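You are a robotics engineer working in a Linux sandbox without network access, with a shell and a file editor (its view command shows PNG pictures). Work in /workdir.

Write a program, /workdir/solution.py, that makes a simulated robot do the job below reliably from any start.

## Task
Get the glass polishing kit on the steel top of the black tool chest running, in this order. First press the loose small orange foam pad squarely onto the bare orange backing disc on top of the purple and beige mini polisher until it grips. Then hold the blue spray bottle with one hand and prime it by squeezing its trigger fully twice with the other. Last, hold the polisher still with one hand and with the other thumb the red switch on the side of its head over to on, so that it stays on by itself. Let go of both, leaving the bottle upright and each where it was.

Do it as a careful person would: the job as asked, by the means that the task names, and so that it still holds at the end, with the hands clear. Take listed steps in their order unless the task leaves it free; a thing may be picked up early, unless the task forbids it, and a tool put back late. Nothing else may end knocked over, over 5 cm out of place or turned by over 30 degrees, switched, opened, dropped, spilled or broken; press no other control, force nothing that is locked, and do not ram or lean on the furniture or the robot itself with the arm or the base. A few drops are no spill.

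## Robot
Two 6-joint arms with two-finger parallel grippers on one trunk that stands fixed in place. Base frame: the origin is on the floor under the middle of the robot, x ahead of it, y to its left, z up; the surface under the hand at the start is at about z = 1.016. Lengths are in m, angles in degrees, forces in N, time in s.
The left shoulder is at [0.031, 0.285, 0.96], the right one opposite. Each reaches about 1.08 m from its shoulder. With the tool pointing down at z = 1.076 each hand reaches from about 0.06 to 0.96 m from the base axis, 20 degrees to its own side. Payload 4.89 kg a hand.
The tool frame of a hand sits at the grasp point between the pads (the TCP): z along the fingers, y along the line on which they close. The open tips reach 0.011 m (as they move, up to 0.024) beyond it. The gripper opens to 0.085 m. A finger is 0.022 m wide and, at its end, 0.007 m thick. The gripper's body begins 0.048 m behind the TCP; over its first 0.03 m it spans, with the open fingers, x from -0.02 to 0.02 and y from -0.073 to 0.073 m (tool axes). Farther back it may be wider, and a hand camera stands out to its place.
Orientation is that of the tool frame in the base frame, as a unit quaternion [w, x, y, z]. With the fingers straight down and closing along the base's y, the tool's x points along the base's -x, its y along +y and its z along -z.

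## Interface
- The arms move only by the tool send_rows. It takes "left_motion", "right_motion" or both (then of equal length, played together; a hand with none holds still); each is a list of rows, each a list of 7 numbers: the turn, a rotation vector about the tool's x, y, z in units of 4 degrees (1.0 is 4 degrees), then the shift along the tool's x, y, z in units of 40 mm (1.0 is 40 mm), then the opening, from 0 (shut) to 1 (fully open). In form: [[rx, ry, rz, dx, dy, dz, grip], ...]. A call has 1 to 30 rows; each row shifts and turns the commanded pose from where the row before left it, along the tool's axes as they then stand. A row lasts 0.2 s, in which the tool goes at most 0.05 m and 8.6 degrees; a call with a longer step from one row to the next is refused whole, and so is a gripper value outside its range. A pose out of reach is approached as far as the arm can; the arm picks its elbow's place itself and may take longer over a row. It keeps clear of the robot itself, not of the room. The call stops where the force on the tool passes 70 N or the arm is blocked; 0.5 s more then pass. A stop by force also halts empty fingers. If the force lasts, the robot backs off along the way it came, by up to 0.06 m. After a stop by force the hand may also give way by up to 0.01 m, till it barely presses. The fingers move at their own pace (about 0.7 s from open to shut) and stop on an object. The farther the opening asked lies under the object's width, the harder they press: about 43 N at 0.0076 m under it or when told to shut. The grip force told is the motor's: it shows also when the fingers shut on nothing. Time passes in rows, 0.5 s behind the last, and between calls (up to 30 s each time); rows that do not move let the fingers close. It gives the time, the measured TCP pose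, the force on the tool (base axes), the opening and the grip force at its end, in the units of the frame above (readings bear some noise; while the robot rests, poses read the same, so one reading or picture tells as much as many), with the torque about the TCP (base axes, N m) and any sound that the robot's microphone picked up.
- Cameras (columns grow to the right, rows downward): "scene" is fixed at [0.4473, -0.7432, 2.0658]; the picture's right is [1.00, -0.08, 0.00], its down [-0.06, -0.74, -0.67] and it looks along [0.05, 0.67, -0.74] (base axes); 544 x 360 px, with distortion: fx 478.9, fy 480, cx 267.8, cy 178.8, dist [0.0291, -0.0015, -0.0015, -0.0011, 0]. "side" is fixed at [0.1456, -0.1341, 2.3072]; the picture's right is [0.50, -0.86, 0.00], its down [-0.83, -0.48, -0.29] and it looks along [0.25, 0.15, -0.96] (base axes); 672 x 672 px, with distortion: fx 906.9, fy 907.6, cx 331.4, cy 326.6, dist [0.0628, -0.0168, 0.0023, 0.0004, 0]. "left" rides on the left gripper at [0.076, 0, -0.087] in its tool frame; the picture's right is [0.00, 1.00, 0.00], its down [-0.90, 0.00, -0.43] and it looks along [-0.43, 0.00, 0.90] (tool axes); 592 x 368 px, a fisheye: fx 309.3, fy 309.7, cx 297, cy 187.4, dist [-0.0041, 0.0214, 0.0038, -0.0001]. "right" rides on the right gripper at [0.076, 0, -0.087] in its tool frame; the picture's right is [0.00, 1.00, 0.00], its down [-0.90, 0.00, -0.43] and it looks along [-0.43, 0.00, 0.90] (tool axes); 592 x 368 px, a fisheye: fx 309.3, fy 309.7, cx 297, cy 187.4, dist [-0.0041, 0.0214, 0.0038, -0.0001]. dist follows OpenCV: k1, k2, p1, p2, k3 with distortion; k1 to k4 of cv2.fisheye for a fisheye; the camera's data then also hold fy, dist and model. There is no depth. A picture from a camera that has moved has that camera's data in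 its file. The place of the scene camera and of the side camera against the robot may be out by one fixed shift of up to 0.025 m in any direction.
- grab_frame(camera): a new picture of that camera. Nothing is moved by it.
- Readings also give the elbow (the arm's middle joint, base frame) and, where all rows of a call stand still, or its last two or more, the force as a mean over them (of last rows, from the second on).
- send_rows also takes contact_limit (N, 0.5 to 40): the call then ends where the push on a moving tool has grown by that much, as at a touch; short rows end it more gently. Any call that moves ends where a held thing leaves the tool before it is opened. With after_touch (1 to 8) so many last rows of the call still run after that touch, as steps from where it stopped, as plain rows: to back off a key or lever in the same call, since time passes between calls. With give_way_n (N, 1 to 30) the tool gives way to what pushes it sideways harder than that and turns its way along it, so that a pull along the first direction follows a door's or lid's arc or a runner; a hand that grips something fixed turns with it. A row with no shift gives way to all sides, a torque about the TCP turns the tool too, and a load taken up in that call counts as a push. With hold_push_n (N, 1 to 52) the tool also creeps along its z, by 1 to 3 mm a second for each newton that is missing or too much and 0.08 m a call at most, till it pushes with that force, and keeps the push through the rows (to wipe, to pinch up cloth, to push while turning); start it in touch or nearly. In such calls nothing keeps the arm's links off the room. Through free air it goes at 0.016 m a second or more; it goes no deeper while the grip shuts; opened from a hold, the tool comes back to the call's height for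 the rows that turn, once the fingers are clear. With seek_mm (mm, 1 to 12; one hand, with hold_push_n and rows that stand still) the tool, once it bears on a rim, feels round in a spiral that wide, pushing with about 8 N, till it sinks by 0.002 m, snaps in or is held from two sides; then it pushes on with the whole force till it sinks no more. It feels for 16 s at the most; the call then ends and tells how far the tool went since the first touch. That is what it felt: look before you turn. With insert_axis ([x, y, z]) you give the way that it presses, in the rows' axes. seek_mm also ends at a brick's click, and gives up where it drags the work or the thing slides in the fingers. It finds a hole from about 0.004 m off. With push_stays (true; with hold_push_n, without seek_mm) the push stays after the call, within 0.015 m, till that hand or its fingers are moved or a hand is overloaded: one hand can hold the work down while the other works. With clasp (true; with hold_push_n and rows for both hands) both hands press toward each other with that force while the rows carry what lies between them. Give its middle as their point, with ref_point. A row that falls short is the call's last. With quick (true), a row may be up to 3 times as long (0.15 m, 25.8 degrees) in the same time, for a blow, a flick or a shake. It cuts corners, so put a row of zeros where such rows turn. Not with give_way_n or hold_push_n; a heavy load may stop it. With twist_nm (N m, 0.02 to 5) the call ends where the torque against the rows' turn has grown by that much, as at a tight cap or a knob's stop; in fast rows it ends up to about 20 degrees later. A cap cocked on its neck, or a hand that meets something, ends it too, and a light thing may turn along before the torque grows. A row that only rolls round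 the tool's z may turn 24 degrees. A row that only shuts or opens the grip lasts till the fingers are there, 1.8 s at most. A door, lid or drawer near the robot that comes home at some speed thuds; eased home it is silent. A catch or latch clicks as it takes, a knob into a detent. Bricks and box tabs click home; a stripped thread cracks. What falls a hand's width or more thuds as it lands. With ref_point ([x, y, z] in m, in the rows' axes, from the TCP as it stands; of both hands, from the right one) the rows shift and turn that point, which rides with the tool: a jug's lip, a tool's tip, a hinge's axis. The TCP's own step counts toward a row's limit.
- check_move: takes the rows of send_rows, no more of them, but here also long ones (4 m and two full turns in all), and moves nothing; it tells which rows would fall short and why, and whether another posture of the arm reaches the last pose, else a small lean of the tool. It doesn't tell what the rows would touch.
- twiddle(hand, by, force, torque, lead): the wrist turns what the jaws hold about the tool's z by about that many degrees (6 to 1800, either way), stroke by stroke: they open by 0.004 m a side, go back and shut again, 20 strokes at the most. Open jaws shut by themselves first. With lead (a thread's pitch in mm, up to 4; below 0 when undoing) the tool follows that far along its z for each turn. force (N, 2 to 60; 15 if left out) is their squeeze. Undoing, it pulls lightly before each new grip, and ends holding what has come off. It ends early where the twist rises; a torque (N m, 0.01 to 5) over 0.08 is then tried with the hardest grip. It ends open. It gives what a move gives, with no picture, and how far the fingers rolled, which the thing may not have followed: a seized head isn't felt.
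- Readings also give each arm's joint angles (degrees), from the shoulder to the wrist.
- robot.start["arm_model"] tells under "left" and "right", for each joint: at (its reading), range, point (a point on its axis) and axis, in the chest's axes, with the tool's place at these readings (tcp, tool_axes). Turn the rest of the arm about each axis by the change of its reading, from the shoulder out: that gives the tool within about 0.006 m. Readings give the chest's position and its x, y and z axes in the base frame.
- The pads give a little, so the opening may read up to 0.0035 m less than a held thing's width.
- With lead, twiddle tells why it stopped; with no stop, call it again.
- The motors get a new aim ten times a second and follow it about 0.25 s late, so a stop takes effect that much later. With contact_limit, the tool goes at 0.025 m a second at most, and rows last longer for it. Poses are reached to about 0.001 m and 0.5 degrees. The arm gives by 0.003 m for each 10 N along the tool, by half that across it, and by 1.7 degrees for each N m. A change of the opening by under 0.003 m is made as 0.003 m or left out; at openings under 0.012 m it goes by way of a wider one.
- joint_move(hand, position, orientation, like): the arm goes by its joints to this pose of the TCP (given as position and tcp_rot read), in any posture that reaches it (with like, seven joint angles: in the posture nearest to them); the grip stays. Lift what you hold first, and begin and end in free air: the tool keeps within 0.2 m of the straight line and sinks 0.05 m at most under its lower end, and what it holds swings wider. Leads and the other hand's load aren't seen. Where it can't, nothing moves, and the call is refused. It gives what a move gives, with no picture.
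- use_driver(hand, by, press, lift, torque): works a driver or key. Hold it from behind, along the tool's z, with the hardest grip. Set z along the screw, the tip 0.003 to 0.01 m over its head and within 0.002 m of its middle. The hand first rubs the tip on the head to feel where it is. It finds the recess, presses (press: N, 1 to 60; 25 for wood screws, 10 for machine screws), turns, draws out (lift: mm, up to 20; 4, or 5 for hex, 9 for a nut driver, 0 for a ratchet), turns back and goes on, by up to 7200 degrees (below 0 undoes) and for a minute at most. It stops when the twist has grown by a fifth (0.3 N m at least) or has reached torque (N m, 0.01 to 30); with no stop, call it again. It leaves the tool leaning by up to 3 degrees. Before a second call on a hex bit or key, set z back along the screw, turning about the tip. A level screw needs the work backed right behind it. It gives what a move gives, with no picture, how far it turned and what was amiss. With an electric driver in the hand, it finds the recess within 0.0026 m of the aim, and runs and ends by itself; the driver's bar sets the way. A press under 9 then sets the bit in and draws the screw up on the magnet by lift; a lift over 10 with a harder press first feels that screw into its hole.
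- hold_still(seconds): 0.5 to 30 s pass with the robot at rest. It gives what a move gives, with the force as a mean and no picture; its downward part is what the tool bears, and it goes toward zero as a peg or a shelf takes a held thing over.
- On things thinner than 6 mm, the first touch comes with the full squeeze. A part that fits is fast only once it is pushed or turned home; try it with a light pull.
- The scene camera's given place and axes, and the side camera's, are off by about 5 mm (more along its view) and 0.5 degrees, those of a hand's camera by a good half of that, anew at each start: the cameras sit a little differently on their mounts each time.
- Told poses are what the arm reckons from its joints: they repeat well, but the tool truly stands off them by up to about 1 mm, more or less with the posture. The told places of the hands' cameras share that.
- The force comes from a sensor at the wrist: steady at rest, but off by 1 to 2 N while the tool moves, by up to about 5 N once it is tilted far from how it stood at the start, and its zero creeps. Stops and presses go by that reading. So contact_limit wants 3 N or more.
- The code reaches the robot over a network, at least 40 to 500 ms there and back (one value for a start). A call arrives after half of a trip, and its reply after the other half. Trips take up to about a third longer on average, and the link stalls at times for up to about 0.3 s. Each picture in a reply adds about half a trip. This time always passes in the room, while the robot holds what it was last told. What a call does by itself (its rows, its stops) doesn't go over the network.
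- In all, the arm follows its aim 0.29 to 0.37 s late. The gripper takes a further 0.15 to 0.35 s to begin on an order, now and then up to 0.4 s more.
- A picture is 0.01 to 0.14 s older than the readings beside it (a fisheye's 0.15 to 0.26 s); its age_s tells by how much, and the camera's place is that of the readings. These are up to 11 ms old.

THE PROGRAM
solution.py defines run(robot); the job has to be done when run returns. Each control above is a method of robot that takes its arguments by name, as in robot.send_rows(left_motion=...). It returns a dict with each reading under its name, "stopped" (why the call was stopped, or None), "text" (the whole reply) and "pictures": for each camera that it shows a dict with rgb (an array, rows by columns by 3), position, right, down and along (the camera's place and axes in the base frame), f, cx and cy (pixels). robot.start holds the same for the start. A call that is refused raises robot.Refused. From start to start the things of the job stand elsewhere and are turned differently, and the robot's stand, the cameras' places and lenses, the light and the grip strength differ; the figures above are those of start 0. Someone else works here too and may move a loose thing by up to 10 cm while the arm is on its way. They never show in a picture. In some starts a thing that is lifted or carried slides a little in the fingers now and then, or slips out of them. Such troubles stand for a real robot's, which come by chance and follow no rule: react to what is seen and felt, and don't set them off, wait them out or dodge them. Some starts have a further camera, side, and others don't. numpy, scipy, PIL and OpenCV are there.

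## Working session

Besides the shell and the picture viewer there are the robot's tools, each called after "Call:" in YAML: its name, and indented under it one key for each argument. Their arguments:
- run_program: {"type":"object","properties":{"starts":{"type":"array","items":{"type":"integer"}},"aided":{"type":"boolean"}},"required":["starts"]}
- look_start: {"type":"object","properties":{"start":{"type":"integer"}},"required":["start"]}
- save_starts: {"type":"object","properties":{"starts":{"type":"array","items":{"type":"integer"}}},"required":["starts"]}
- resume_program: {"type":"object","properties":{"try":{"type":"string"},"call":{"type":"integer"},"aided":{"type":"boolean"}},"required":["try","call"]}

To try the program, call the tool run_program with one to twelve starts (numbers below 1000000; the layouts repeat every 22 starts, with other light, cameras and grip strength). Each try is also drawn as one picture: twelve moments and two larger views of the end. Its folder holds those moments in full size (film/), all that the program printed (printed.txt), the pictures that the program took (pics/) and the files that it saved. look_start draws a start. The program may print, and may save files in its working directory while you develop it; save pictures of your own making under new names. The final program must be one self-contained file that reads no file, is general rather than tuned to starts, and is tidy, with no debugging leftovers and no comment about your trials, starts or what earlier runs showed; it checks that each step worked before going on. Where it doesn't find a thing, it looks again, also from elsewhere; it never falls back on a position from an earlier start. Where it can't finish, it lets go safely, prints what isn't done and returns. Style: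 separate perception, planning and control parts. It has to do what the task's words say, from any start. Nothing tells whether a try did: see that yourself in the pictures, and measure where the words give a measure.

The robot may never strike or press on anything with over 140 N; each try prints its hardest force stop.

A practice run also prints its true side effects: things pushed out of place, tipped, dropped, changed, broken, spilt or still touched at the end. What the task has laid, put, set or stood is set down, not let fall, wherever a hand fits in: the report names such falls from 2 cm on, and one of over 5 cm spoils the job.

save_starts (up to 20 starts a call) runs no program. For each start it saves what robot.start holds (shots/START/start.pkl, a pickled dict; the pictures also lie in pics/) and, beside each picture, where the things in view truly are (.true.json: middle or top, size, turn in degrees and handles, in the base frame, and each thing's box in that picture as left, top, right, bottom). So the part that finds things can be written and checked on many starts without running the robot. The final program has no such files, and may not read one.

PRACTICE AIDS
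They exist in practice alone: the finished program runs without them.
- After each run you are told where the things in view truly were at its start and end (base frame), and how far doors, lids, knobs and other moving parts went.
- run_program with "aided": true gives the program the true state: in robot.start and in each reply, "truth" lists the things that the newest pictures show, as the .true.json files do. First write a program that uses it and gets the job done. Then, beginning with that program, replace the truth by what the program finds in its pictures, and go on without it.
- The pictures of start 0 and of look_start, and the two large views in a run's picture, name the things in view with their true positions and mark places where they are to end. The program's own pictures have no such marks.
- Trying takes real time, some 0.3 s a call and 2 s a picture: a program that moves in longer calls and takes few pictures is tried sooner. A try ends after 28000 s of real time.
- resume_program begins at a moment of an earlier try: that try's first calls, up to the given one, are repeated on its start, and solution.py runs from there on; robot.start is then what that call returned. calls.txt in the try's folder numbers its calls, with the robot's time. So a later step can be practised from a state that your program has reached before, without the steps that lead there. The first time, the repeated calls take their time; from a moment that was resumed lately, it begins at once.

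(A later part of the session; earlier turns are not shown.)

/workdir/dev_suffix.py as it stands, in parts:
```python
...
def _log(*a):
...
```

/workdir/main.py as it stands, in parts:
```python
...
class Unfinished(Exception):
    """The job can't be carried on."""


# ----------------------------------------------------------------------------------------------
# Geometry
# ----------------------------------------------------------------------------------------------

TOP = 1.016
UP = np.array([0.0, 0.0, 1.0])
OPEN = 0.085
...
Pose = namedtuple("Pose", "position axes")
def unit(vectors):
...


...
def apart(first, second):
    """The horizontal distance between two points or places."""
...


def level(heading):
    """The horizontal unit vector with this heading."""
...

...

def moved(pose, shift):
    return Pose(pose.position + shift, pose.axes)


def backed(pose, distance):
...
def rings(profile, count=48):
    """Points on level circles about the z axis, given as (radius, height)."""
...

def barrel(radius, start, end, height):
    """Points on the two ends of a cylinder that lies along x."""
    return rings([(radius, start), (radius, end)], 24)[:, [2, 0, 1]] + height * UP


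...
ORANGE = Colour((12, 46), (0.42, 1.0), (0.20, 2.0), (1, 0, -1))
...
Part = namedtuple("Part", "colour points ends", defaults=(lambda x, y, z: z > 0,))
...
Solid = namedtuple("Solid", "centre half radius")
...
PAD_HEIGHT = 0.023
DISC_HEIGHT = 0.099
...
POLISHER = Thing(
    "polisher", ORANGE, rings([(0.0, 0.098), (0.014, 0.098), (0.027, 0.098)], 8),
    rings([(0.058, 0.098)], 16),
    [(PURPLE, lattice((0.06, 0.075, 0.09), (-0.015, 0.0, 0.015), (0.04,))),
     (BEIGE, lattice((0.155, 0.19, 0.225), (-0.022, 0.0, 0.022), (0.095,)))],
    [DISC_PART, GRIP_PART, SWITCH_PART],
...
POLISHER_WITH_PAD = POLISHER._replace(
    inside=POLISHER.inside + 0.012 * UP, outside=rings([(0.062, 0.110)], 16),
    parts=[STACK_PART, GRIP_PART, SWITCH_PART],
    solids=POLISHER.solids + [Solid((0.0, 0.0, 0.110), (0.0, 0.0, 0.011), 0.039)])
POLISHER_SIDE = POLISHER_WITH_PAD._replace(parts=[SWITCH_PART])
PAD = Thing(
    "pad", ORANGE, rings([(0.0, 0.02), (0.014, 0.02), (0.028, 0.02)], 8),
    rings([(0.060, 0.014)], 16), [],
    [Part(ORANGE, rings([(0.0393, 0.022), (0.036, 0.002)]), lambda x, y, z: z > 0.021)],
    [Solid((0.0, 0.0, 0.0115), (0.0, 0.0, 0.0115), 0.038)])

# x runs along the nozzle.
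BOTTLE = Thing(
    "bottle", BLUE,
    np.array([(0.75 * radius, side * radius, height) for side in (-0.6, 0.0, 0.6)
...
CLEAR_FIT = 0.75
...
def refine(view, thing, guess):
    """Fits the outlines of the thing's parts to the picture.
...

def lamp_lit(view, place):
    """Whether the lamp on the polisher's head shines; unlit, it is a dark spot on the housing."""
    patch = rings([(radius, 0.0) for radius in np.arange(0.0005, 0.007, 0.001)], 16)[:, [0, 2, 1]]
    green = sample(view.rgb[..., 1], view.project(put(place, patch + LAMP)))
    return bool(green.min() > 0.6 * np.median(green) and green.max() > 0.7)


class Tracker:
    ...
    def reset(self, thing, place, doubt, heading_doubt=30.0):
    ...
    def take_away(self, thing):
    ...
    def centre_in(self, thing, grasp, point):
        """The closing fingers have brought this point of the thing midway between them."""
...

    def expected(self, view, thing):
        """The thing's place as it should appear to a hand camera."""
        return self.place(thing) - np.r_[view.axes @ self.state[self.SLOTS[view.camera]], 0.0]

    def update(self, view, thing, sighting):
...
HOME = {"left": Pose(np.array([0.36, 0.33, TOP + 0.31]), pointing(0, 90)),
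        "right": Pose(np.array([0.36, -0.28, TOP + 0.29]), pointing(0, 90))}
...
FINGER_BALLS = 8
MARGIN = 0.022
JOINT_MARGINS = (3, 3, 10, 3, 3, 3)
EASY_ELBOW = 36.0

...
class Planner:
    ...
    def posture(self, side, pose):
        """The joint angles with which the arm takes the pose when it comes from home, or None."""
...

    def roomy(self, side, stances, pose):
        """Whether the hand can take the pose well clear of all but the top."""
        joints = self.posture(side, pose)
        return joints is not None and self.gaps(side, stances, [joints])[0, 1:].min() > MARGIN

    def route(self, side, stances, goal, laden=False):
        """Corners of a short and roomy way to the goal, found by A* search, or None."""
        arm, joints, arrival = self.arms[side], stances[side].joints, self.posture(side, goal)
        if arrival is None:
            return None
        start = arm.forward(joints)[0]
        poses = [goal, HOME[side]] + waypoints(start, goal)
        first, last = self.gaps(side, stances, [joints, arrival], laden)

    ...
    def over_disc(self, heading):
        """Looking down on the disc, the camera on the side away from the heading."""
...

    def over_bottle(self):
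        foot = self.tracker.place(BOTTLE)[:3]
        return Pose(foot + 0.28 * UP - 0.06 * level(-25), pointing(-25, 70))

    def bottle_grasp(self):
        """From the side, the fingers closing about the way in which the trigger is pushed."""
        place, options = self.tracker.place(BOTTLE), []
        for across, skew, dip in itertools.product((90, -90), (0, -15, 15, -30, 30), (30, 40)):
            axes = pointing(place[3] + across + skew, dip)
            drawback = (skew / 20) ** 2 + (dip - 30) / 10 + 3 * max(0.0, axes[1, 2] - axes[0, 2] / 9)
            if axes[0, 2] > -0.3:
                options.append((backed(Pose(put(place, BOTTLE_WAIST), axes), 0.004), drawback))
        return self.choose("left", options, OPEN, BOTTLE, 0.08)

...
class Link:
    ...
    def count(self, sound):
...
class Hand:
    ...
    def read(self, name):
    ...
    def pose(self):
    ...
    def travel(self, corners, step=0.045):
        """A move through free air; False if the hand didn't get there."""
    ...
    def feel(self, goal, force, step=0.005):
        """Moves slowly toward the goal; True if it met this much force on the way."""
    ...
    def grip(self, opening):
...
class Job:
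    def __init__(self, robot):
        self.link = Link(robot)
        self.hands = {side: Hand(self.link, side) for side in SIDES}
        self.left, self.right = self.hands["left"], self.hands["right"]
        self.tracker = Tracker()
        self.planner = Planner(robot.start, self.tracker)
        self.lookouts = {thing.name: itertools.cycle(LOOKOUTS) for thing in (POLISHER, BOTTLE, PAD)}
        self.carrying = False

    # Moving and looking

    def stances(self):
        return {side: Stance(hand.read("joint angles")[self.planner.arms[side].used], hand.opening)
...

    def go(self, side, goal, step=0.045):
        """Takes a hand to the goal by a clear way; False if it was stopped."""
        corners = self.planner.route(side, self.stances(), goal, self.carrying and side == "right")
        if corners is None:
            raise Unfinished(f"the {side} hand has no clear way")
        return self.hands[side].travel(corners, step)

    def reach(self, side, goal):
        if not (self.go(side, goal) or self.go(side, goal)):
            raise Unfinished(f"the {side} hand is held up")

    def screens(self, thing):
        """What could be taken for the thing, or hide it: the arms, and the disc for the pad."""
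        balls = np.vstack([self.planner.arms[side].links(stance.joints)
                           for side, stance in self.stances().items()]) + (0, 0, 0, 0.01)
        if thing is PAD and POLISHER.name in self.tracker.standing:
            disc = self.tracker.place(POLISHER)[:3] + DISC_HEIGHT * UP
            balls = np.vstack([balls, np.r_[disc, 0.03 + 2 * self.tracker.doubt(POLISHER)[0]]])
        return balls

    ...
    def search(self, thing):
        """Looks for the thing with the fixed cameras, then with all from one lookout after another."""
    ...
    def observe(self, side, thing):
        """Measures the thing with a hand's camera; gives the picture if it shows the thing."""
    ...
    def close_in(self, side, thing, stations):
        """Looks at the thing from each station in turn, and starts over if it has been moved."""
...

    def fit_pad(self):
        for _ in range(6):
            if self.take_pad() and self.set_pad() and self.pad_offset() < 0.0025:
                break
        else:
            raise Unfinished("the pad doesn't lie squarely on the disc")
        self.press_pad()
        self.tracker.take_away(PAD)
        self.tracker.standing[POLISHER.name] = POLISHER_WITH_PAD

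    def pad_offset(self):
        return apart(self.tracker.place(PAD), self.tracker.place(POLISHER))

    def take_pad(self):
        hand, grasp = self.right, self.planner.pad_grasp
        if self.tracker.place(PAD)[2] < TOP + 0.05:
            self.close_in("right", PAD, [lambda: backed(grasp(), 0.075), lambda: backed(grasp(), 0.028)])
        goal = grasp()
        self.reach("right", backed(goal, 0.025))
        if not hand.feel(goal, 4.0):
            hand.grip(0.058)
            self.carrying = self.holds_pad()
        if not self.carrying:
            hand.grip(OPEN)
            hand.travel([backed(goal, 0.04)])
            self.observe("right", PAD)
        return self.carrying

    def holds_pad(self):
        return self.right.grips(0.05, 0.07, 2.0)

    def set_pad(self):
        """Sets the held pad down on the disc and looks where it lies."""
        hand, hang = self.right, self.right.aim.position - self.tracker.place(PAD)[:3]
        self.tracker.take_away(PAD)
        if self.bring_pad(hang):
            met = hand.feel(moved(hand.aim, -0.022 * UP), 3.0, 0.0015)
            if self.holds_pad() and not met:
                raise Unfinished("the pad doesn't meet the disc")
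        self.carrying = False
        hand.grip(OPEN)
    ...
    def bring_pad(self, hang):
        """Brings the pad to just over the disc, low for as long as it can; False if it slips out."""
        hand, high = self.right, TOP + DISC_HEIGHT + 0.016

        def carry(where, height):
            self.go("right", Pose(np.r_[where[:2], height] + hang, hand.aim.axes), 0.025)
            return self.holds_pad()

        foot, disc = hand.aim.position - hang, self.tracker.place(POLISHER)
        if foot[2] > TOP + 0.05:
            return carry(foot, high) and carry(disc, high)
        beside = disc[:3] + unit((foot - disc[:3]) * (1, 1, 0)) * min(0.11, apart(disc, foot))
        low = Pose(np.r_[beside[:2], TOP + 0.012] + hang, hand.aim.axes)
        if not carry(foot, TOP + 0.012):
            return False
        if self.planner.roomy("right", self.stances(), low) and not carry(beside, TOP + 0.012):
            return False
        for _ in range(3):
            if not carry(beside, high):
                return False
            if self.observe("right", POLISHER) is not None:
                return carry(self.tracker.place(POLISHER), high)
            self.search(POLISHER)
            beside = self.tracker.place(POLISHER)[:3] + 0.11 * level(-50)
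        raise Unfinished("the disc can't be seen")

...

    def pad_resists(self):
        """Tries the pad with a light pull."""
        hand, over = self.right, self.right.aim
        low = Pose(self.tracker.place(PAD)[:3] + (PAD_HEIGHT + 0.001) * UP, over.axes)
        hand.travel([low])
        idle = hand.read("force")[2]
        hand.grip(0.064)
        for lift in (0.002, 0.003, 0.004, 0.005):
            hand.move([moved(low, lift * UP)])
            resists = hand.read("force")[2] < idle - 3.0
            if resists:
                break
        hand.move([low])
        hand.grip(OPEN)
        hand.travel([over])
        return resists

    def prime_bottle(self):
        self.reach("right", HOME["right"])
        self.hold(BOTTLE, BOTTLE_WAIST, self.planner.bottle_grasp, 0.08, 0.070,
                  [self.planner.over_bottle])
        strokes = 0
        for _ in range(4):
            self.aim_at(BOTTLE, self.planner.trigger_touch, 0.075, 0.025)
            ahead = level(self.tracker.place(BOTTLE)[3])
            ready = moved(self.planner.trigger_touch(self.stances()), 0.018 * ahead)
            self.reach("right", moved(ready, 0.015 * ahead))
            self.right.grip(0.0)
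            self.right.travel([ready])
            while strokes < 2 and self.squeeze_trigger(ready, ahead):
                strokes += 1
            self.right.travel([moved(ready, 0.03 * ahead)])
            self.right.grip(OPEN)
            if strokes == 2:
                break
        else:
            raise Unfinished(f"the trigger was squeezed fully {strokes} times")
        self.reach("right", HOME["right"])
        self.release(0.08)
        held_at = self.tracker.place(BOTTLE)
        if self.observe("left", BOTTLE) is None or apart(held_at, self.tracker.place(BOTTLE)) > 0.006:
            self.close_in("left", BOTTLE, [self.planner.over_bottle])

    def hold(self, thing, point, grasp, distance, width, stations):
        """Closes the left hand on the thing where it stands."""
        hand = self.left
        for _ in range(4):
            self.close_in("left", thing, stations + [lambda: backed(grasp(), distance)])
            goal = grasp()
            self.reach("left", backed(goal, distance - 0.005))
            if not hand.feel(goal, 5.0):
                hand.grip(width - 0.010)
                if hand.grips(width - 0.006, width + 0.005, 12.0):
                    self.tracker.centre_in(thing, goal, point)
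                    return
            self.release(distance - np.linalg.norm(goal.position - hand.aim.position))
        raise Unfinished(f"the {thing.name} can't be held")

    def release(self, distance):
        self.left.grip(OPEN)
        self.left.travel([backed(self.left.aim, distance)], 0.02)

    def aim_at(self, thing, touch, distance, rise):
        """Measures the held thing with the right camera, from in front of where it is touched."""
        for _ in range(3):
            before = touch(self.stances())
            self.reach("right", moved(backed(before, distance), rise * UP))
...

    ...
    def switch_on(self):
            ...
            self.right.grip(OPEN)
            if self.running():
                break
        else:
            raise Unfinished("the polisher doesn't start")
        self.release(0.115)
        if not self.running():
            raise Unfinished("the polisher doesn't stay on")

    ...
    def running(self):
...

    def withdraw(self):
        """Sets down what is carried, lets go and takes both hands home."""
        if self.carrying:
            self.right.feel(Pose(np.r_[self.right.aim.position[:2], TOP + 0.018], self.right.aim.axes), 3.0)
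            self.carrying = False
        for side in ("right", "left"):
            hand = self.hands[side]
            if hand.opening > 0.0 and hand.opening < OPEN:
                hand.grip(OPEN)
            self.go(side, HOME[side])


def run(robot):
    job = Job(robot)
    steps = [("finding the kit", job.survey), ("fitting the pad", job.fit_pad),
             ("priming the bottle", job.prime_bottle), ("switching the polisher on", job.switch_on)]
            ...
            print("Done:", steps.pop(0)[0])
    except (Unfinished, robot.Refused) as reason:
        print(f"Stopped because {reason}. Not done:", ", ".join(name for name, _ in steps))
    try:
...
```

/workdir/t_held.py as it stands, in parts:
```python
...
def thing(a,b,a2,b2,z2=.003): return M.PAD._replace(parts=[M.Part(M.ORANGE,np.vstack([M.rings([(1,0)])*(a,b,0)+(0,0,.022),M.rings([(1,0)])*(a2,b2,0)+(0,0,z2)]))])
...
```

```bash
cd /workdir && cat > /tmp/ed.py <<'EOF'
s=open('main.py').read()
def rep(a,b):
    global s
    assert s.count(a)==1,(s.count(a),a)
    s=s.replace(a,b)
def between(a,b,new):
    global s
    i=s.index(a); j=s.index(b,i); s=s[:i]+new+s[j:]

rep('''def barrel(''','''def oval(length, width, centre):
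    """Points on a level ellipse with these half axes."""
    return rings([(1.0, 0.0)]) * (length, width, 0.0) + centre


def barrel(''')
rep('''    [Solid((0.0, 0.0, 0.0115), (0.0, 0.0, 0.0115), 0.038)])
''','''    [Solid((0.0, 0.0, 0.0115), (0.0, 0.0, 0.0115), 0.038)])
# Squashed between fingers that close along y.
HELD_PAD = PAD._replace(parts=[Part(ORANGE, np.vstack([
    oval(0.0400, 0.0298, (-0.001, 0.0, 0.0205)), oval(0.0349, 0.0284, (-0.001, 0.0, 0.0015))]))])
''')
rep('''    def expected(self, view, thing):
        """The thing's place as it should appear to a hand camera."""
        return self.place(thing) - np.r_[view.axes @ self.state[self.SLOTS[view.camera]], 0.0]
''','''    def apparent(self, view, place):
        """A place as it should appear to a hand camera."""
        return place - np.r_[view.axes @ self.state[self.SLOTS[view.camera]], 0.0]

    def expected(self, view, thing):
        return self.apparent(view, self.place(thing))
''')
rep('''def lamp_lit(''','''def held_pad_shift(view, expected):
    """How far, level, the pad in the fingers is from its expected place; zero if that is unclear."""
    sighting = refine(view, HELD_PAD, expected)
    return (sighting.place - expected)[:3] * (1, 1, 0) * (sighting.shown[0] > CLEAR_FIT)


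def lamp_lit(''')
rep('''            drawback = (skew / 20) ** 2 + (dip - 30) / 10 + 3 * max(0.0, axes[1, 2] - axes[0, 2] / 9)
''','''            leftward = max(0.0, axes[:, 2] @ level(95))
            drawback = (skew / 20) ** 2 + (dip - 30) / 10 + 3 * leftward
''')
between('''    def roomy(''','''    def route(''','')
rep('''    def over_bottle(self):''','''    def lifted(self, grasp, rise):
        """Straight over the right hand's grasp, by this much or as far as the arm reaches."""
        poses = [moved(grasp, share * rise * UP) for share in (1.0, 0.75, 0.5, 0.25)]
        return next((pose for pose in poses if self.posture("right", pose) is not None), poses[-1])

    def over_bottle(self):''')
rep('''        self.carrying = False

    # Moving and looking''','''        self.carrying = False
        self.pad_aside = 0.0
        self.run_up = 0.0

    # Moving and looking''')
between('''    def go(self, side, goal''','''    def screens(''','''    def go(self, side, goal, step=0.045):
        """Takes a hand to the goal by a clear way; False if there is none or it was stopped."""
        corners = self.planner.route(side, self.stances(), goal, self.carrying and side == "right")
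        return corners is not None and self.hands[side].travel(corners, step)

    def reach(self, side, goal):
        if not (self.go(side, goal) or self.go(side, goal)):
            raise Unfinished(f"the {side} hand has no clear way")

''')
between('''    def fit_pad(self):''','''    def pad_resists(''','''    def fit_pad(self):
        for _ in range(7):
            if self.take_pad() and self.set_pad() and self.pad_offset() < 0.0017 and self.press_pad():
                break
        else:
            raise Unfinished("the pad doesn't grip")
        self.tracker.take_away(PAD)
        self.tracker.standing[POLISHER.name] = POLISHER_WITH_PAD

    def pad_offset(self):
        return apart(self.tracker.place(PAD), self.tracker.place(POLISHER))

    def pad_on_top(self):
        return self.tracker.place(PAD)[2] < TOP + 0.05

    def take_pad(self):
        hand, grasp = self.right, self.planner.pad_grasp
        if self.pad_on_top():
            self.close_in("right", PAD, [lambda: backed(grasp(), 0.075),
                                         lambda: backed(grasp(), 0.028)])
        goal = grasp()
        self.reach("right", backed(goal, 0.025))
        if not hand.feel(goal, 4.0):
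            hand.grip(0.058)
            self.carrying = self.holds_pad()
        if not self.carrying:
            hand.grip(OPEN)
            hand.travel([backed(goal, 0.04)])
            self.observe("right", PAD)
        return self.carrying

    def holds_pad(self):
        return self.right.grips(0.05, 0.07, 2.0)

    def carry(self, goal):
        """Takes the held pad to the goal; False if it slips out."""
        for _ in range(3):
            arrived = self.go("right", goal, 0.025)
            if arrived or not self.holds_pad():
                return self.holds_pad()
        raise Unfinished("the pad has no clear way")

    def set_pad(self):
        """Sets the held pad down on the disc and looks where it lies."""
        hand, closing = self.right, self.right.aim.axes[:, 1]
        self.tracker.take_away(PAD)
        brought = self.bring_pad()
        if brought:
            lag = (hand.aim.position - hand.pose().position) * (1, 1, 0)
            hand.feel(moved(hand.aim, lag - 0.022 * UP), 3.0, 0.0015)
        self.carrying = False
        hand.grip(OPEN)
        if hand.aim.position[2] > TOP + DISC_HEIGHT:
            hand.travel([moved(hand.aim, max(0.0, TOP + 0.15 - hand.aim.position[2]) * UP)])
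        self.reach("right", self.planner.over_disc(0))
        disc = self.tracker.place(POLISHER)
        self.tracker.reset(PAD, disc + np.r_[DISC_HEIGHT * UP, 0.0], 0.01)
        if self.observe("right", PAD) is None:
            self.tracker.take_away(PAD)
            self.close_in("right", POLISHER, [lambda: self.planner.over_disc(0)])
            self.search(PAD)
            return False
        if brought:
            self.pad_aside += np.clip((self.tracker.place(PAD) - disc)[:3] @ closing, -0.002, 0.002)
        return True

    def bring_pad(self):
        """Brings the pad to just over the disc; False if it slips out."""
        hand, high = self.right, TOP + DISC_HEIGHT + 0.016
        grasp, closing, foot = hand.aim, hand.aim.axes[:, 1], self.tracker.place(PAD)[:3]
        hang = foot - grasp.position + self.pad_aside * closing

        def over(where):
            return Pose(np.r_[where[:2], high] - hang, grasp.axes)

        if not self.carry(self.planner.lifted(grasp, high - foot[2])):
            return False
        if not self.pad_on_top():
            return self.carry(over(self.tracker.place(POLISHER)))
        for _ in range(3):
            disc = self.tracker.place(POLISHER)[:3]
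            if not self.carry(over(disc + 0.11 * unit((foot - disc) * (1, 1, 0)))):
                return False
            view = self.observe("right", POLISHER)
            if view is None:
                self.search(POLISHER)
            elif apart(disc, self.tracker.place(POLISHER)) < 0.012:
                heading = np.degrees(np.arctan2(-closing[0], closing[1]))
                place = np.r_[hand.pose().position + hang, heading]
                shift = held_pad_shift(view, self.tracker.apparent(view, place))
                hang, self.pad_aside = hang + shift, self.pad_aside + shift @ closing
                return self.carry(over(self.tracker.place(POLISHER)))
        raise Unfinished("the disc can't be seen")

    def press_pad(self):
        """Presses on the pad's middle with shut fingers; True if it snaps on."""
        hand, snaps = self.right, self.link.count("snap")
        middle = self.tracker.place(PAD)[:3] + PAD_HEIGHT * UP
        over = backed(Pose(middle + 0.008 * UP, hand.aim.axes), 0.024)
        hand.travel([over])
        hand.grip(0.0)
        for force in (22.0, 34.0):
            hand.feel(moved(over, -0.032 * UP), force, 0.00125)
            hand.travel([over])
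            if self.link.count("snap") > snaps:
                break
        hand.grip(OPEN)
        grips = self.link.count("snap") > snaps or self.pad_resists()
        if self.observe("right", PAD) is None or (grips and self.pad_offset() > 0.006):
            raise Unfinished("the pad doesn't sit squarely")
        return grips

''')
rep('''        self.reach("right", HOME["right"])
        self.release(0.08)
''','''        self.reach("right", HOME["right"])
        self.release()
''')
between('''    def hold(self''','''    def aim_at(''','''    def hold(self, thing, point, grasp, distance, width, stations):
        """Closes the left hand on the thing where it stands."""
        hand = self.left
        for _ in range(4):
            self.close_in("left", thing, stations + [lambda: backed(grasp(), distance)])
            goal = grasp()
            self.run_up = backed(goal, distance)
            self.reach("left", backed(goal, distance - 0.005))
            if not hand.feel(goal, 5.0):
                hand.grip(width - 0.010)
                if hand.grips(width - 0.006, width + 0.005, 12.0):
                    self.tracker.centre_in(thing, goal, point)
                    return
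            self.release()
        raise Unfinished(f"the {thing.name} can't be held")

    def release(self):
        """Opens the left hand and takes it back the way it came."""
        self.left.grip(OPEN)
        self.left.travel([self.run_up], 0.02)

''')
rep("self.run_up = 0.0","self.run_up = None")
rep('''        for _ in range(3):
            self.aim_at(POLISHER_SIDE''','''        clicks = self.link.count("click")
        for _ in range(3):
            self.aim_at(POLISHER_SIDE''')
rep('''            if self.running():
                break
        else:
            raise Unfinished("the polisher doesn't start")
        self.release(0.115)
''','''            if self.link.count("click") > clicks and self.running():
                break
        else:
            raise Unfinished("the polisher doesn't start")
        self.release()
''')
between('''    def withdraw(self):''','''def run(''','''    def withdraw(self):
        """Sets down what is carried, lets go and takes both hands home."""
        if self.carrying:
            self.right.feel(moved(self.right.aim, (TOP + 0.015 - self.right.aim.position[2]) * UP), 3.0)
            self.right.grip(OPEN)
            self.right.travel([backed(self.right.aim, 0.04)])
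            self.carrying = False
        if self.left.opening < OPEN:
            self.release()
        for side in ("right", "left"):
            if not (self.go(side, HOME[side]) or self.go(side, HOME[side])):
                print(f"The {side} hand has no clear way home.")


''')
rep('''    except (Unfinished, robot.Refused) as reason:
        print(f"The hands aren't back home because {reason}.")''','''    except robot.Refused as reason:
        print(f"The hands aren't back home: {reason}")''')
open('main.py','w').write(s)
EOF
python /tmp/ed.py && cat build.sh && cat t_plan.py && cat summ.py
```

```text
#!/bin/bash
cd /workdir; cat main.py dev_suffix.py > solution.py; python3 -c "import solution"
import main as M, camlib as C, numpy as np, time, sys, cv2
from scipy.spatial.transform import Rotation
from t_spot import true_places
np.set_printoptions(precision=3,suppress=True,linewidth=200)
class Fake:
    class Refused(Exception): pass
    def __init__(s,d):
        s.start=d; s.r=dict(d); s.arm={h:M.Arm(d['arm_model'][h],d) for h in M.SIDES}; s.q={h:s.arm[h].rest.copy() for h in M.SIDES}
        s.aim={}; s.t=0; s.trace=[]
        for h in M.SIDES:
            w,x,y,z=d[h+'_tcp_rot']; s.aim[h]=M.Pose(np.array(d[h+'_position']),Rotation.from_quat([x,y,z,w]).as_matrix())
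    def send_rows(s,contact_limit=None,**k):
        (name,rows),=k.items(); h=name[:-7]; r=s.r=dict(s.r); r['stopped']=None; r['text']=''; assert len(rows)<=30
        if contact_limit==3.0: rows=rows[:10]; r['stopped']='x'
        if contact_limit==22.0: rows=rows[:10]; r['stopped']='x'; r['text']='heard: snap'
        if contact_limit==26.0: r['stopped']='x'; r['text']='heard: click'
        if contact_limit==10.0: r['text']='heard: click'
        for row in rows:
            p,R=s.aim[h]; assert np.linalg.norm(row[:3])*4<8.6 and np.linalg.norm(row[3:6])*.04<.05 and 0<=row[6]<=1
            s.aim[h]=M.Pose(p+R@np.array(row[3:6])*.04,R@cv2.Rodrigues(np.radians(np.array(row[:3])*4))[0])
            q=s.arm[h].solve(s.q[h],s.aim[h]); assert q is not None,'ik'; s.q[h]=q; s.t+=.2
        s.t+=.8; o=rows[-1][6]*.085; r[h+'_width']=o if o>.08 or o==0 else o+(.009 if h=='left' else .002); r[h+'_finger_force']=0 if o>.08 else 30
        r[h+'_position']=s.aim[h].position; x,y,z,w=Rotation.from_matrix(s.aim[h].axes).as_quat(); r[h+'_tcp_rot']=[w,x,y,z]; r[h+'_joint angles']=np.insert(s.q[h],2,0)
        return r
def desc(p):
    z=p.axes[:,2]; return 'az%4.0f dip%3.0f'%(np.degrees(np.arctan2(z[1],z[0])),np.degrees(np.arcsin(-z[2])))+' x(%.2f %.2f %.2f)'%tuple(p.axes[:,0])
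def trial(s,T,verbose=False):
    f=Fake(C.start(s)); J=M.Job(f); log=[]
    def find(th,views): J.tracker.reset(th,T[th.name],.015); return True
    def observe(side,th):
        pl=T[th.name] if th is not M.PAD or J.tracker.place(th)[2]<M.TOP+.05 else T['polisher']+(0,0,.099,0)
        J.tracker.reset(th,pl,.001,1); return 1
    J.find=find; J.observe=observe; J.running=lambda:True; J.link.view=lambda c:None
    route=J.planner.route; choose=J.planner.choose; picks={}
    def route2(side,st,goal,laden=False):
        t0=time.time(); c=route(side,st,goal,laden); dt=time.time()-t0
        if c is None: log.append(('NOWAY',side,goal.position,desc(goal))); return c
        tr=[st[side].joints]
        for k in c: tr+=J.planner.arms[side].follow(tr[-1],k)
        g=J.planner.gaps(side,st,tr,laden); names=[o[0] for o in J.planner.obstacles()]+['arm']; j=g.min(0).argmin()
        log.append((side,len(c),len(tr),names[j],round(1e3*g[:,j].min()),round(1e3*min(g[0,j],g[-1,j])),round(dt,1),goal.position)); return c
    def choose2(side,options,opening,thing,run_up,stances=None):
        p=choose(side,options,opening,thing,run_up,stances); st={**(stances or {}),side:M.Stance(None,opening)}
        g=J.planner.gaps(side,st,[J.planner.posture(side,p),J.planner.posture(side,M.backed(p,run_up))],touching=thing.name).min(0); names=[o[0] for o in J.planner.obstacles()]+['arm']
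        picks[side,thing.name,opening]=desc(p)+' '+' '.join('%s %d'%(n[:4],1e3*v) for n,v in zip(names,g) if v<.02); return p
    J.planner.route=route2; J.planner.choose=choose2; t0=time.time(); msg='ok'
    try:
        for st in (J.survey,J.fit_pad,J.prime_bottle,J.switch_on,J.withdraw): st()
    except (M.Unfinished,AssertionError) as e: msg='FAIL %s %r'%(st.__name__,e)
    print(s,msg,'sim %.0f cpu %.0f'%(f.t,time.time()-t0),'bottle',T['bottle']-T['polisher']*(1,1,1,0))
    for k,v in picks.items(): print('    ',k,v) if verbose is not None else 0
    for l in log:
        if verbose or l[0]=='NOWAY' or l[4]<min(18,l[5]-3): print('       ',l)
    return msg
if __name__=='__main__':
    for s in map(int,sys.argv[1:]): trial(s,true_places(C.truth(s)),len(sys.argv)==2)
import sys,glob,re,numpy as np
from data import *
for run in sorted(sum((glob.glob(a) for a in sys.argv[1:]),[])):
    f=run+'/log.txt' if os.path.exists(run+'/log.txt') else run+'/printed.txt'
    L=open(f).read().split('\n'); s=int(run.split('start')[-1]); T=true_places(C.truth(s%22)); out=[]; stage=''; disc=None
    for l in L:
        if l.startswith('#'): stage=l.split()[2]
        m=re.search(r'SEE #\d+ (\w+) (\w+)/.*-> \[([^\]]*)\]',l)
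        if m:
            p=np.array(m[3].split(),float)
            if m[2]=='polisher' and 'fit_pad' in stage: disc=p
            if m[2]=='pad' and p[2]>1.1: out.append('%s(%.1f,%.1f|t %.1f,%.1f)'%('P' if 'press' in stage else 'S',*(1e3*(p-disc)[:2]),*(1e3*(p-T['polisher'])[:2])))
    t='\n'.join(L)
    print(run[5:],'miss',t.count('MISS'),'loc',t.count('LOCATE')-3,'presses',len(re.findall(r'press_pad right n\d+ \{',t)),'snap',t.count("'snap'"),'clicks',t.count("'click'"),*out,[x for x in set(re.findall(r"\['([a-z ]+)'",t)) if x not in('click','snap')] or '')
```

```bash
cd /workdir && cat > /tmp/ed.py <<'EOF'
s=open('main.py').read()
def rep(a,b):
    global s
    assert s.count(a)==1,(s.count(a),a)
    s=s.replace(a,b)
def between(a,b,new):
    global s
    i=s.index(a); j=s.index(b,i); s=s[:i]+new+s[j:]
rep('''    """The job can't be carried on."""
''','''    """The job can't be carried on."""


class Slipped(Exception):
    """The pad has left the fingers."""
''')
between('''    def carry(self, goal):''','''    def press_pad(''','''    def set_pad(self):
        """Sets the held pad on the disc and looks where it lies; False if it isn't there."""
        hand, closing, laid = self.right, self.right.aim.axes[:, 1], True
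        self.tracker.take_away(PAD)
        try:
            self.lay_pad()
        except Slipped:
            laid = False
        self.carrying = False
        hand.grip(OPEN)
        hand.travel([self.planner.lifted(hand.aim, 0.027)])
        self.reach("right", self.planner.over_disc(0))
        disc = self.tracker.place(POLISHER)
        self.tracker.reset(PAD, disc + np.r_[DISC_HEIGHT * UP, 0.0], 0.01)
        if self.observe("right", PAD) is None:
            self.tracker.take_away(PAD)
            self.close_in("right", POLISHER, [lambda: self.planner.over_disc(0)])
            self.search(PAD)
            return False
        if laid:
            self.pad_aside += np.clip((self.tracker.place(PAD) - disc)[:3] @ closing, -0.002, 0.002)
        return True

    def lay_pad(self):
        """Carries the pad over the disc and lowers it until it bears."""
        hand, foot = self.right, self.tracker.place(PAD)[:3]
        hang = foot - hand.aim.position + self.pad_aside * hand.aim.axes[:, 1]
        self.carry(self.planner.lifted(hand.aim, TOP + CARRY_HEIGHT - foot[2]))
        for attempt in range(3):
            if attempt or self.pad_on_top():
                hang = self.sight_disc(hang)
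            self.carry(self.planner.pad_over_disc(hand.aim.axes, hang, 0.0))
            lag = (hand.aim.position - hand.pose().position) * (1, 1, 0)
            bears = hand.feel(moved(hand.aim, lag - 0.022 * UP), 3.0, 0.0015)
            if not self.holds_pad():
                raise Slipped
            if bears:
                return
            self.carry(moved(hand.aim, 0.022 * UP))
        raise Unfinished("the pad doesn't meet the disc")

    def sight_disc(self, hang):
        """Measures the disc and the held pad in one picture; gives the pad's foot from the TCP."""
        hand, axes = self.right, self.right.aim.axes
        for _ in range(4):
            before = self.tracker.place(POLISHER)
            self.carry(self.planner.pad_over_disc(axes, hang, 0.11))
            view = self.observe("right", POLISHER)
            if view is None:
                self.search(POLISHER)
            elif apart(before, self.tracker.place(POLISHER)) < 0.012:
                place = np.r_[hand.pose().position + hang, heading_of(axes)]
                shift = held_pad_shift(view, self.tracker.apparent(view, place))
                self.pad_aside += shift @ axes[:, 1]
                return hang + shift
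        raise Unfinished("the disc can't be measured")

    def carry(self, goal):
        for _ in range(3):
            arrived = self.go("right", goal, 0.025)
            if not self.holds_pad():
                raise Slipped
            if arrived:
                return
        raise Unfinished("the pad has no clear way")

''')
rep('''def moved(''','''def heading_of(axes):
    return float(np.degrees(np.arctan2(-axes[0, 1], axes[1, 1])))


def moved(''')
rep('''    def over_bottle(self):''','''    def pad_over_disc(self, axes, hang, aside):
        """The held pad just higher than the disc, and aside so that the camera sees past it."""
        foot = self.tracker.place(POLISHER)[:3] + CARRY_HEIGHT * UP
        return Pose(foot + aside * level(heading_of(axes) - 40) - hang, axes)

    def over_bottle(self):''')
rep('''MARGIN = 0.022
''','''MARGIN = 0.022
CARRY_HEIGHT = DISC_HEIGHT + 0.016
''')
open('main.py','w').write(s)
s=open('t_plan.py').read()
rep("J.find=find;","M.held_pad_shift=lambda v,p:np.zeros(3); J.tracker.apparent=lambda v,p:p; J.find=find;")
open('t_plan.py','w').write(s)
EOF
python /tmp/ed.py && cat >> dev_suffix.py <<'EOF'
_shift = held_pad_shift
def held_pad_shift(view, expected):
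    r = _shift(view, expected); _log("   INHAND", np.round(r * 1e3, 1)); return r
EOF
./build.sh; nproc; (for i in 0 1 2 3; do python t_plan.py $(seq $i 4 21) > /tmp/plan$i.txt 2>&1 & done; wait); cat /tmp/plan?.txt | grep -E "^[0-9]|NOWAY|Error|\('(right|left)', [0-9]|'pad', 0|'left', 'bottle" | cut -c1-150
```

```text
2
0 ok sim 121 cpu 8 bottle [ -0.126   0.325   0.    215.   ]
     ('right', 'pad', 0.085) az   0 dip 90 x(-1.00 0.00 -0.00) top 10
     ('left', 'bottle', 0.085) az -55 dip 30 x(-0.29 0.41 -0.87) bott 6 bott 17
4 ok sim 119 cpu 4 bottle [ -0.17    0.242   0.    287.   ]
     ('right', 'pad', 0.085) az   0 dip 90 x(-1.00 0.00 -0.00) top 10
     ('left', 'bottle', 0.085) az  17 dip 30 x(-0.48 -0.15 -0.87) bott 6 bott 17
8 ok sim 117 cpu 4 bottle [ -0.112   0.306   0.    260.   ]
     ('right', 'pad', 0.085) az   0 dip 90 x(-1.00 0.00 -0.00) top 10
     ('left', 'bottle', 0.085) az -10 dip 30 x(-0.49 0.09 -0.87) bott 6 bott 17
12 ok sim 120 cpu 3 bottle [ -0.03    0.435   0.    256.   ]
     ('right', 'pad', 0.085) az   0 dip 90 x(-1.00 0.00 -0.00) top 10
     ('left', 'bottle', 0.085) az -14 dip 30 x(-0.49 0.12 -0.87) bott 6 bott 17
16 ok sim 117 cpu 5 bottle [ -0.128   0.306   0.    235.   ]
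     ('right', 'pad', 0.085) az   0 dip 90 x(-1.00 0.00 -0.00) top 10
     ('left', 'bottle', 0.085) az -35 dip 30 x(-0.41 0.29 -0.87) bott 6 bott 17
20 ok sim 121 cpu 3 bottle [ -0.131   0.264   0.    228.   ]
     ('right', 'pad', 0.085) az   0 dip 90 x(-1.00 0.00 -0.00) top 10
     ('left', 'bottle', 0.085) az -42 dip 30 x(-0.37 0.33 -0.87) bott 6 bott 17
1 ok sim 121 cpu 5 bottle [  0.035   0.438   0.    272.   ]
     ('right', 'pad', 0.085) az   0 dip 78 x(-0.98 0.00 -0.21) top 11
     ('left', 'bottle', 0.085) az   2 dip 30 x(-0.50 -0.02 -0.87) bott 6 bott 17
5 ok sim 118 cpu 7 bottle [ -0.126   0.277   0.    227.   ]
     ('right', 'pad', 0.085) az   0 dip 90 x(-1.00 0.00 -0.00) top 10
     ('left', 'bottle', 0.085) az -43 dip 30 x(-0.37 0.34 -0.87) bott 6 bott 17
9 ok sim 118 cpu 4 bottle [ -0.039   0.432   0.    269.   ]
     ('right', 'pad', 0.085) az   0 dip 90 x(-1.00 0.00 -0.00) top 10
     ('left', 'bottle', 0.085) az  -1 dip 30 x(-0.50 0.01 -0.87) bott 6 bott 17
        ('left', 1, 15, 'bottle', 17, 39, 0.2, array([0.65 , 0.034, 1.169]))
13 ok sim 122 cpu 4 bottle [ -0.101   0.205   0.    282.   ]
     ('right', 'pad', 0.085) az   0 dip 78 x(-0.98 0.00 -0.21) top 11
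     ('left', 'bottle', 0.085) az  12 dip 30 x(-0.49 -0.10 -0.87) bott 6 bott 17
17 ok sim 118 cpu 2 bottle [ -0.061   0.346   0.    258.   ]
     ('right', 'pad', 0.085) az   0 dip 90 x(-1.00 0.00 -0.00) top 10
     ('left', 'bottle', 0.085) az -12 dip 30 x(-0.49 0.10 -0.87) bott 6 bott 17
21 ok sim 118 cpu 2 bottle [  0.028   0.401   0.    284.   ]
     ('right', 'pad', 0.085) az   0 dip 90 x(-1.00 0.00 -0.00) top 10
     ('left', 'bottle', 0.085) az  14 dip 30 x(-0.49 -0.12 -0.87) bott 6 bott 17
2 ok sim 119 cpu 4 bottle [ -0.1     0.307   0.    285.   ]
     ('right', 'pad', 0.085) az   0 dip 78 x(-0.98 0.00 -0.21) top 11
     ('left', 'bottle', 0.085) az  15 dip 30 x(-0.48 -0.13 -0.87) bott 6 bott 17
6 ok sim 121 cpu 6 bottle [ -0.104   0.239   0.    245.   ]
     ('right', 'pad', 0.085) az   0 dip 78 x(-0.98 0.00 -0.21) top 11
     ('left', 'bottle', 0.085) az -25 dip 30 x(-0.45 0.21 -0.87) bott 6 bott 17
10 ok sim 120 cpu 7 bottle [ -0.133   0.342   0.    237.   ]
     ('right', 'pad', 0.085) az   0 dip 90 x(-1.00 0.00 -0.00) top 10
     ('left', 'bottle', 0.085) az -33 dip 30 x(-0.42 0.27 -0.87) bott 6 bott 17
14 ok sim 121 cpu 4 bottle [ -0.093   0.207   0.    280.   ]
     ('right', 'pad', 0.085) az   0 dip 78 x(-0.98 0.00 -0.21) top 11
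     ('left', 'bottle', 0.085) az  10 dip 30 x(-0.49 -0.09 -0.87) bott 6 bott 17
18 ok sim 119 cpu 3 bottle [ -0.05   0.36   0.   279.  ]
     ('right', 'pad', 0.085) az   0 dip 78 x(-0.98 0.00 -0.21) top 11
     ('left', 'bottle', 0.085) az   9 dip 30 x(-0.49 -0.08 -0.87) bott 6 bott 17
3 ok sim 119 cpu 5 bottle [ -0.14    0.282   0.    230.   ]
     ('right', 'pad', 0.085) az   0 dip 90 x(-1.00 0.00 -0.00) top 10
     ('left', 'bottle', 0.085) az -40 dip 30 x(-0.38 0.32 -0.87) bott 6 bott 17
7 ok sim 117 cpu 3 bottle [ -0.061   0.391   0.    269.   ]
     ('right', 'pad', 0.085) az   0 dip 90 x(-1.00 0.00 -0.00) top 10
     ('left', 'bottle', 0.085) az  -1 dip 30 x(-0.50 0.01 -0.87) bott 6 bott 17
11 ok sim 117 cpu 4 bottle [ -0.171   0.305   0.    273.   ]
     ('right', 'pad', 0.085) az   0 dip 90 x(-1.00 0.00 -0.00) top 10
     ('left', 'bottle', 0.085) az   3 dip 30 x(-0.50 -0.03 -0.87) bott 6 bott 17
15 ok sim 118 cpu 2 bottle [ -0.114   0.348   0.    252.   ]
     ('right', 'pad', 0.085) az   0 dip 78 x(-0.98 0.00 -0.21) top 11
     ('left', 'bottle', 0.085) az -18 dip 30 x(-0.48 0.15 -0.87) bott 6 bott 17
19 ok sim 120 cpu 3 bottle [ -0.134   0.338   0.    262.   ]
     ('right', 'pad', 0.085) az   0 dip 90 x(-1.00 0.00 -0.00) top 10
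     ('left', 'bottle', 0.085) az  -8 dip 30 x(-0.50 0.07 -0.87) bott 6 bott 17
```

```bash
cd /workdir && ./build.sh && grep -n "def lay_pad\|def sight_disc\|def held_pad_shift\|class Slipped" solution.py && ls runs | tail -3
```

```text
21:class Slipped(Exception):
411:def held_pad_shift(view, expected):
1037:    def lay_pad(self):
1055:    def sight_disc(self, hang):
1290:def held_pad_shift(view, expected):
009_start127
009_start129
009_start131
```

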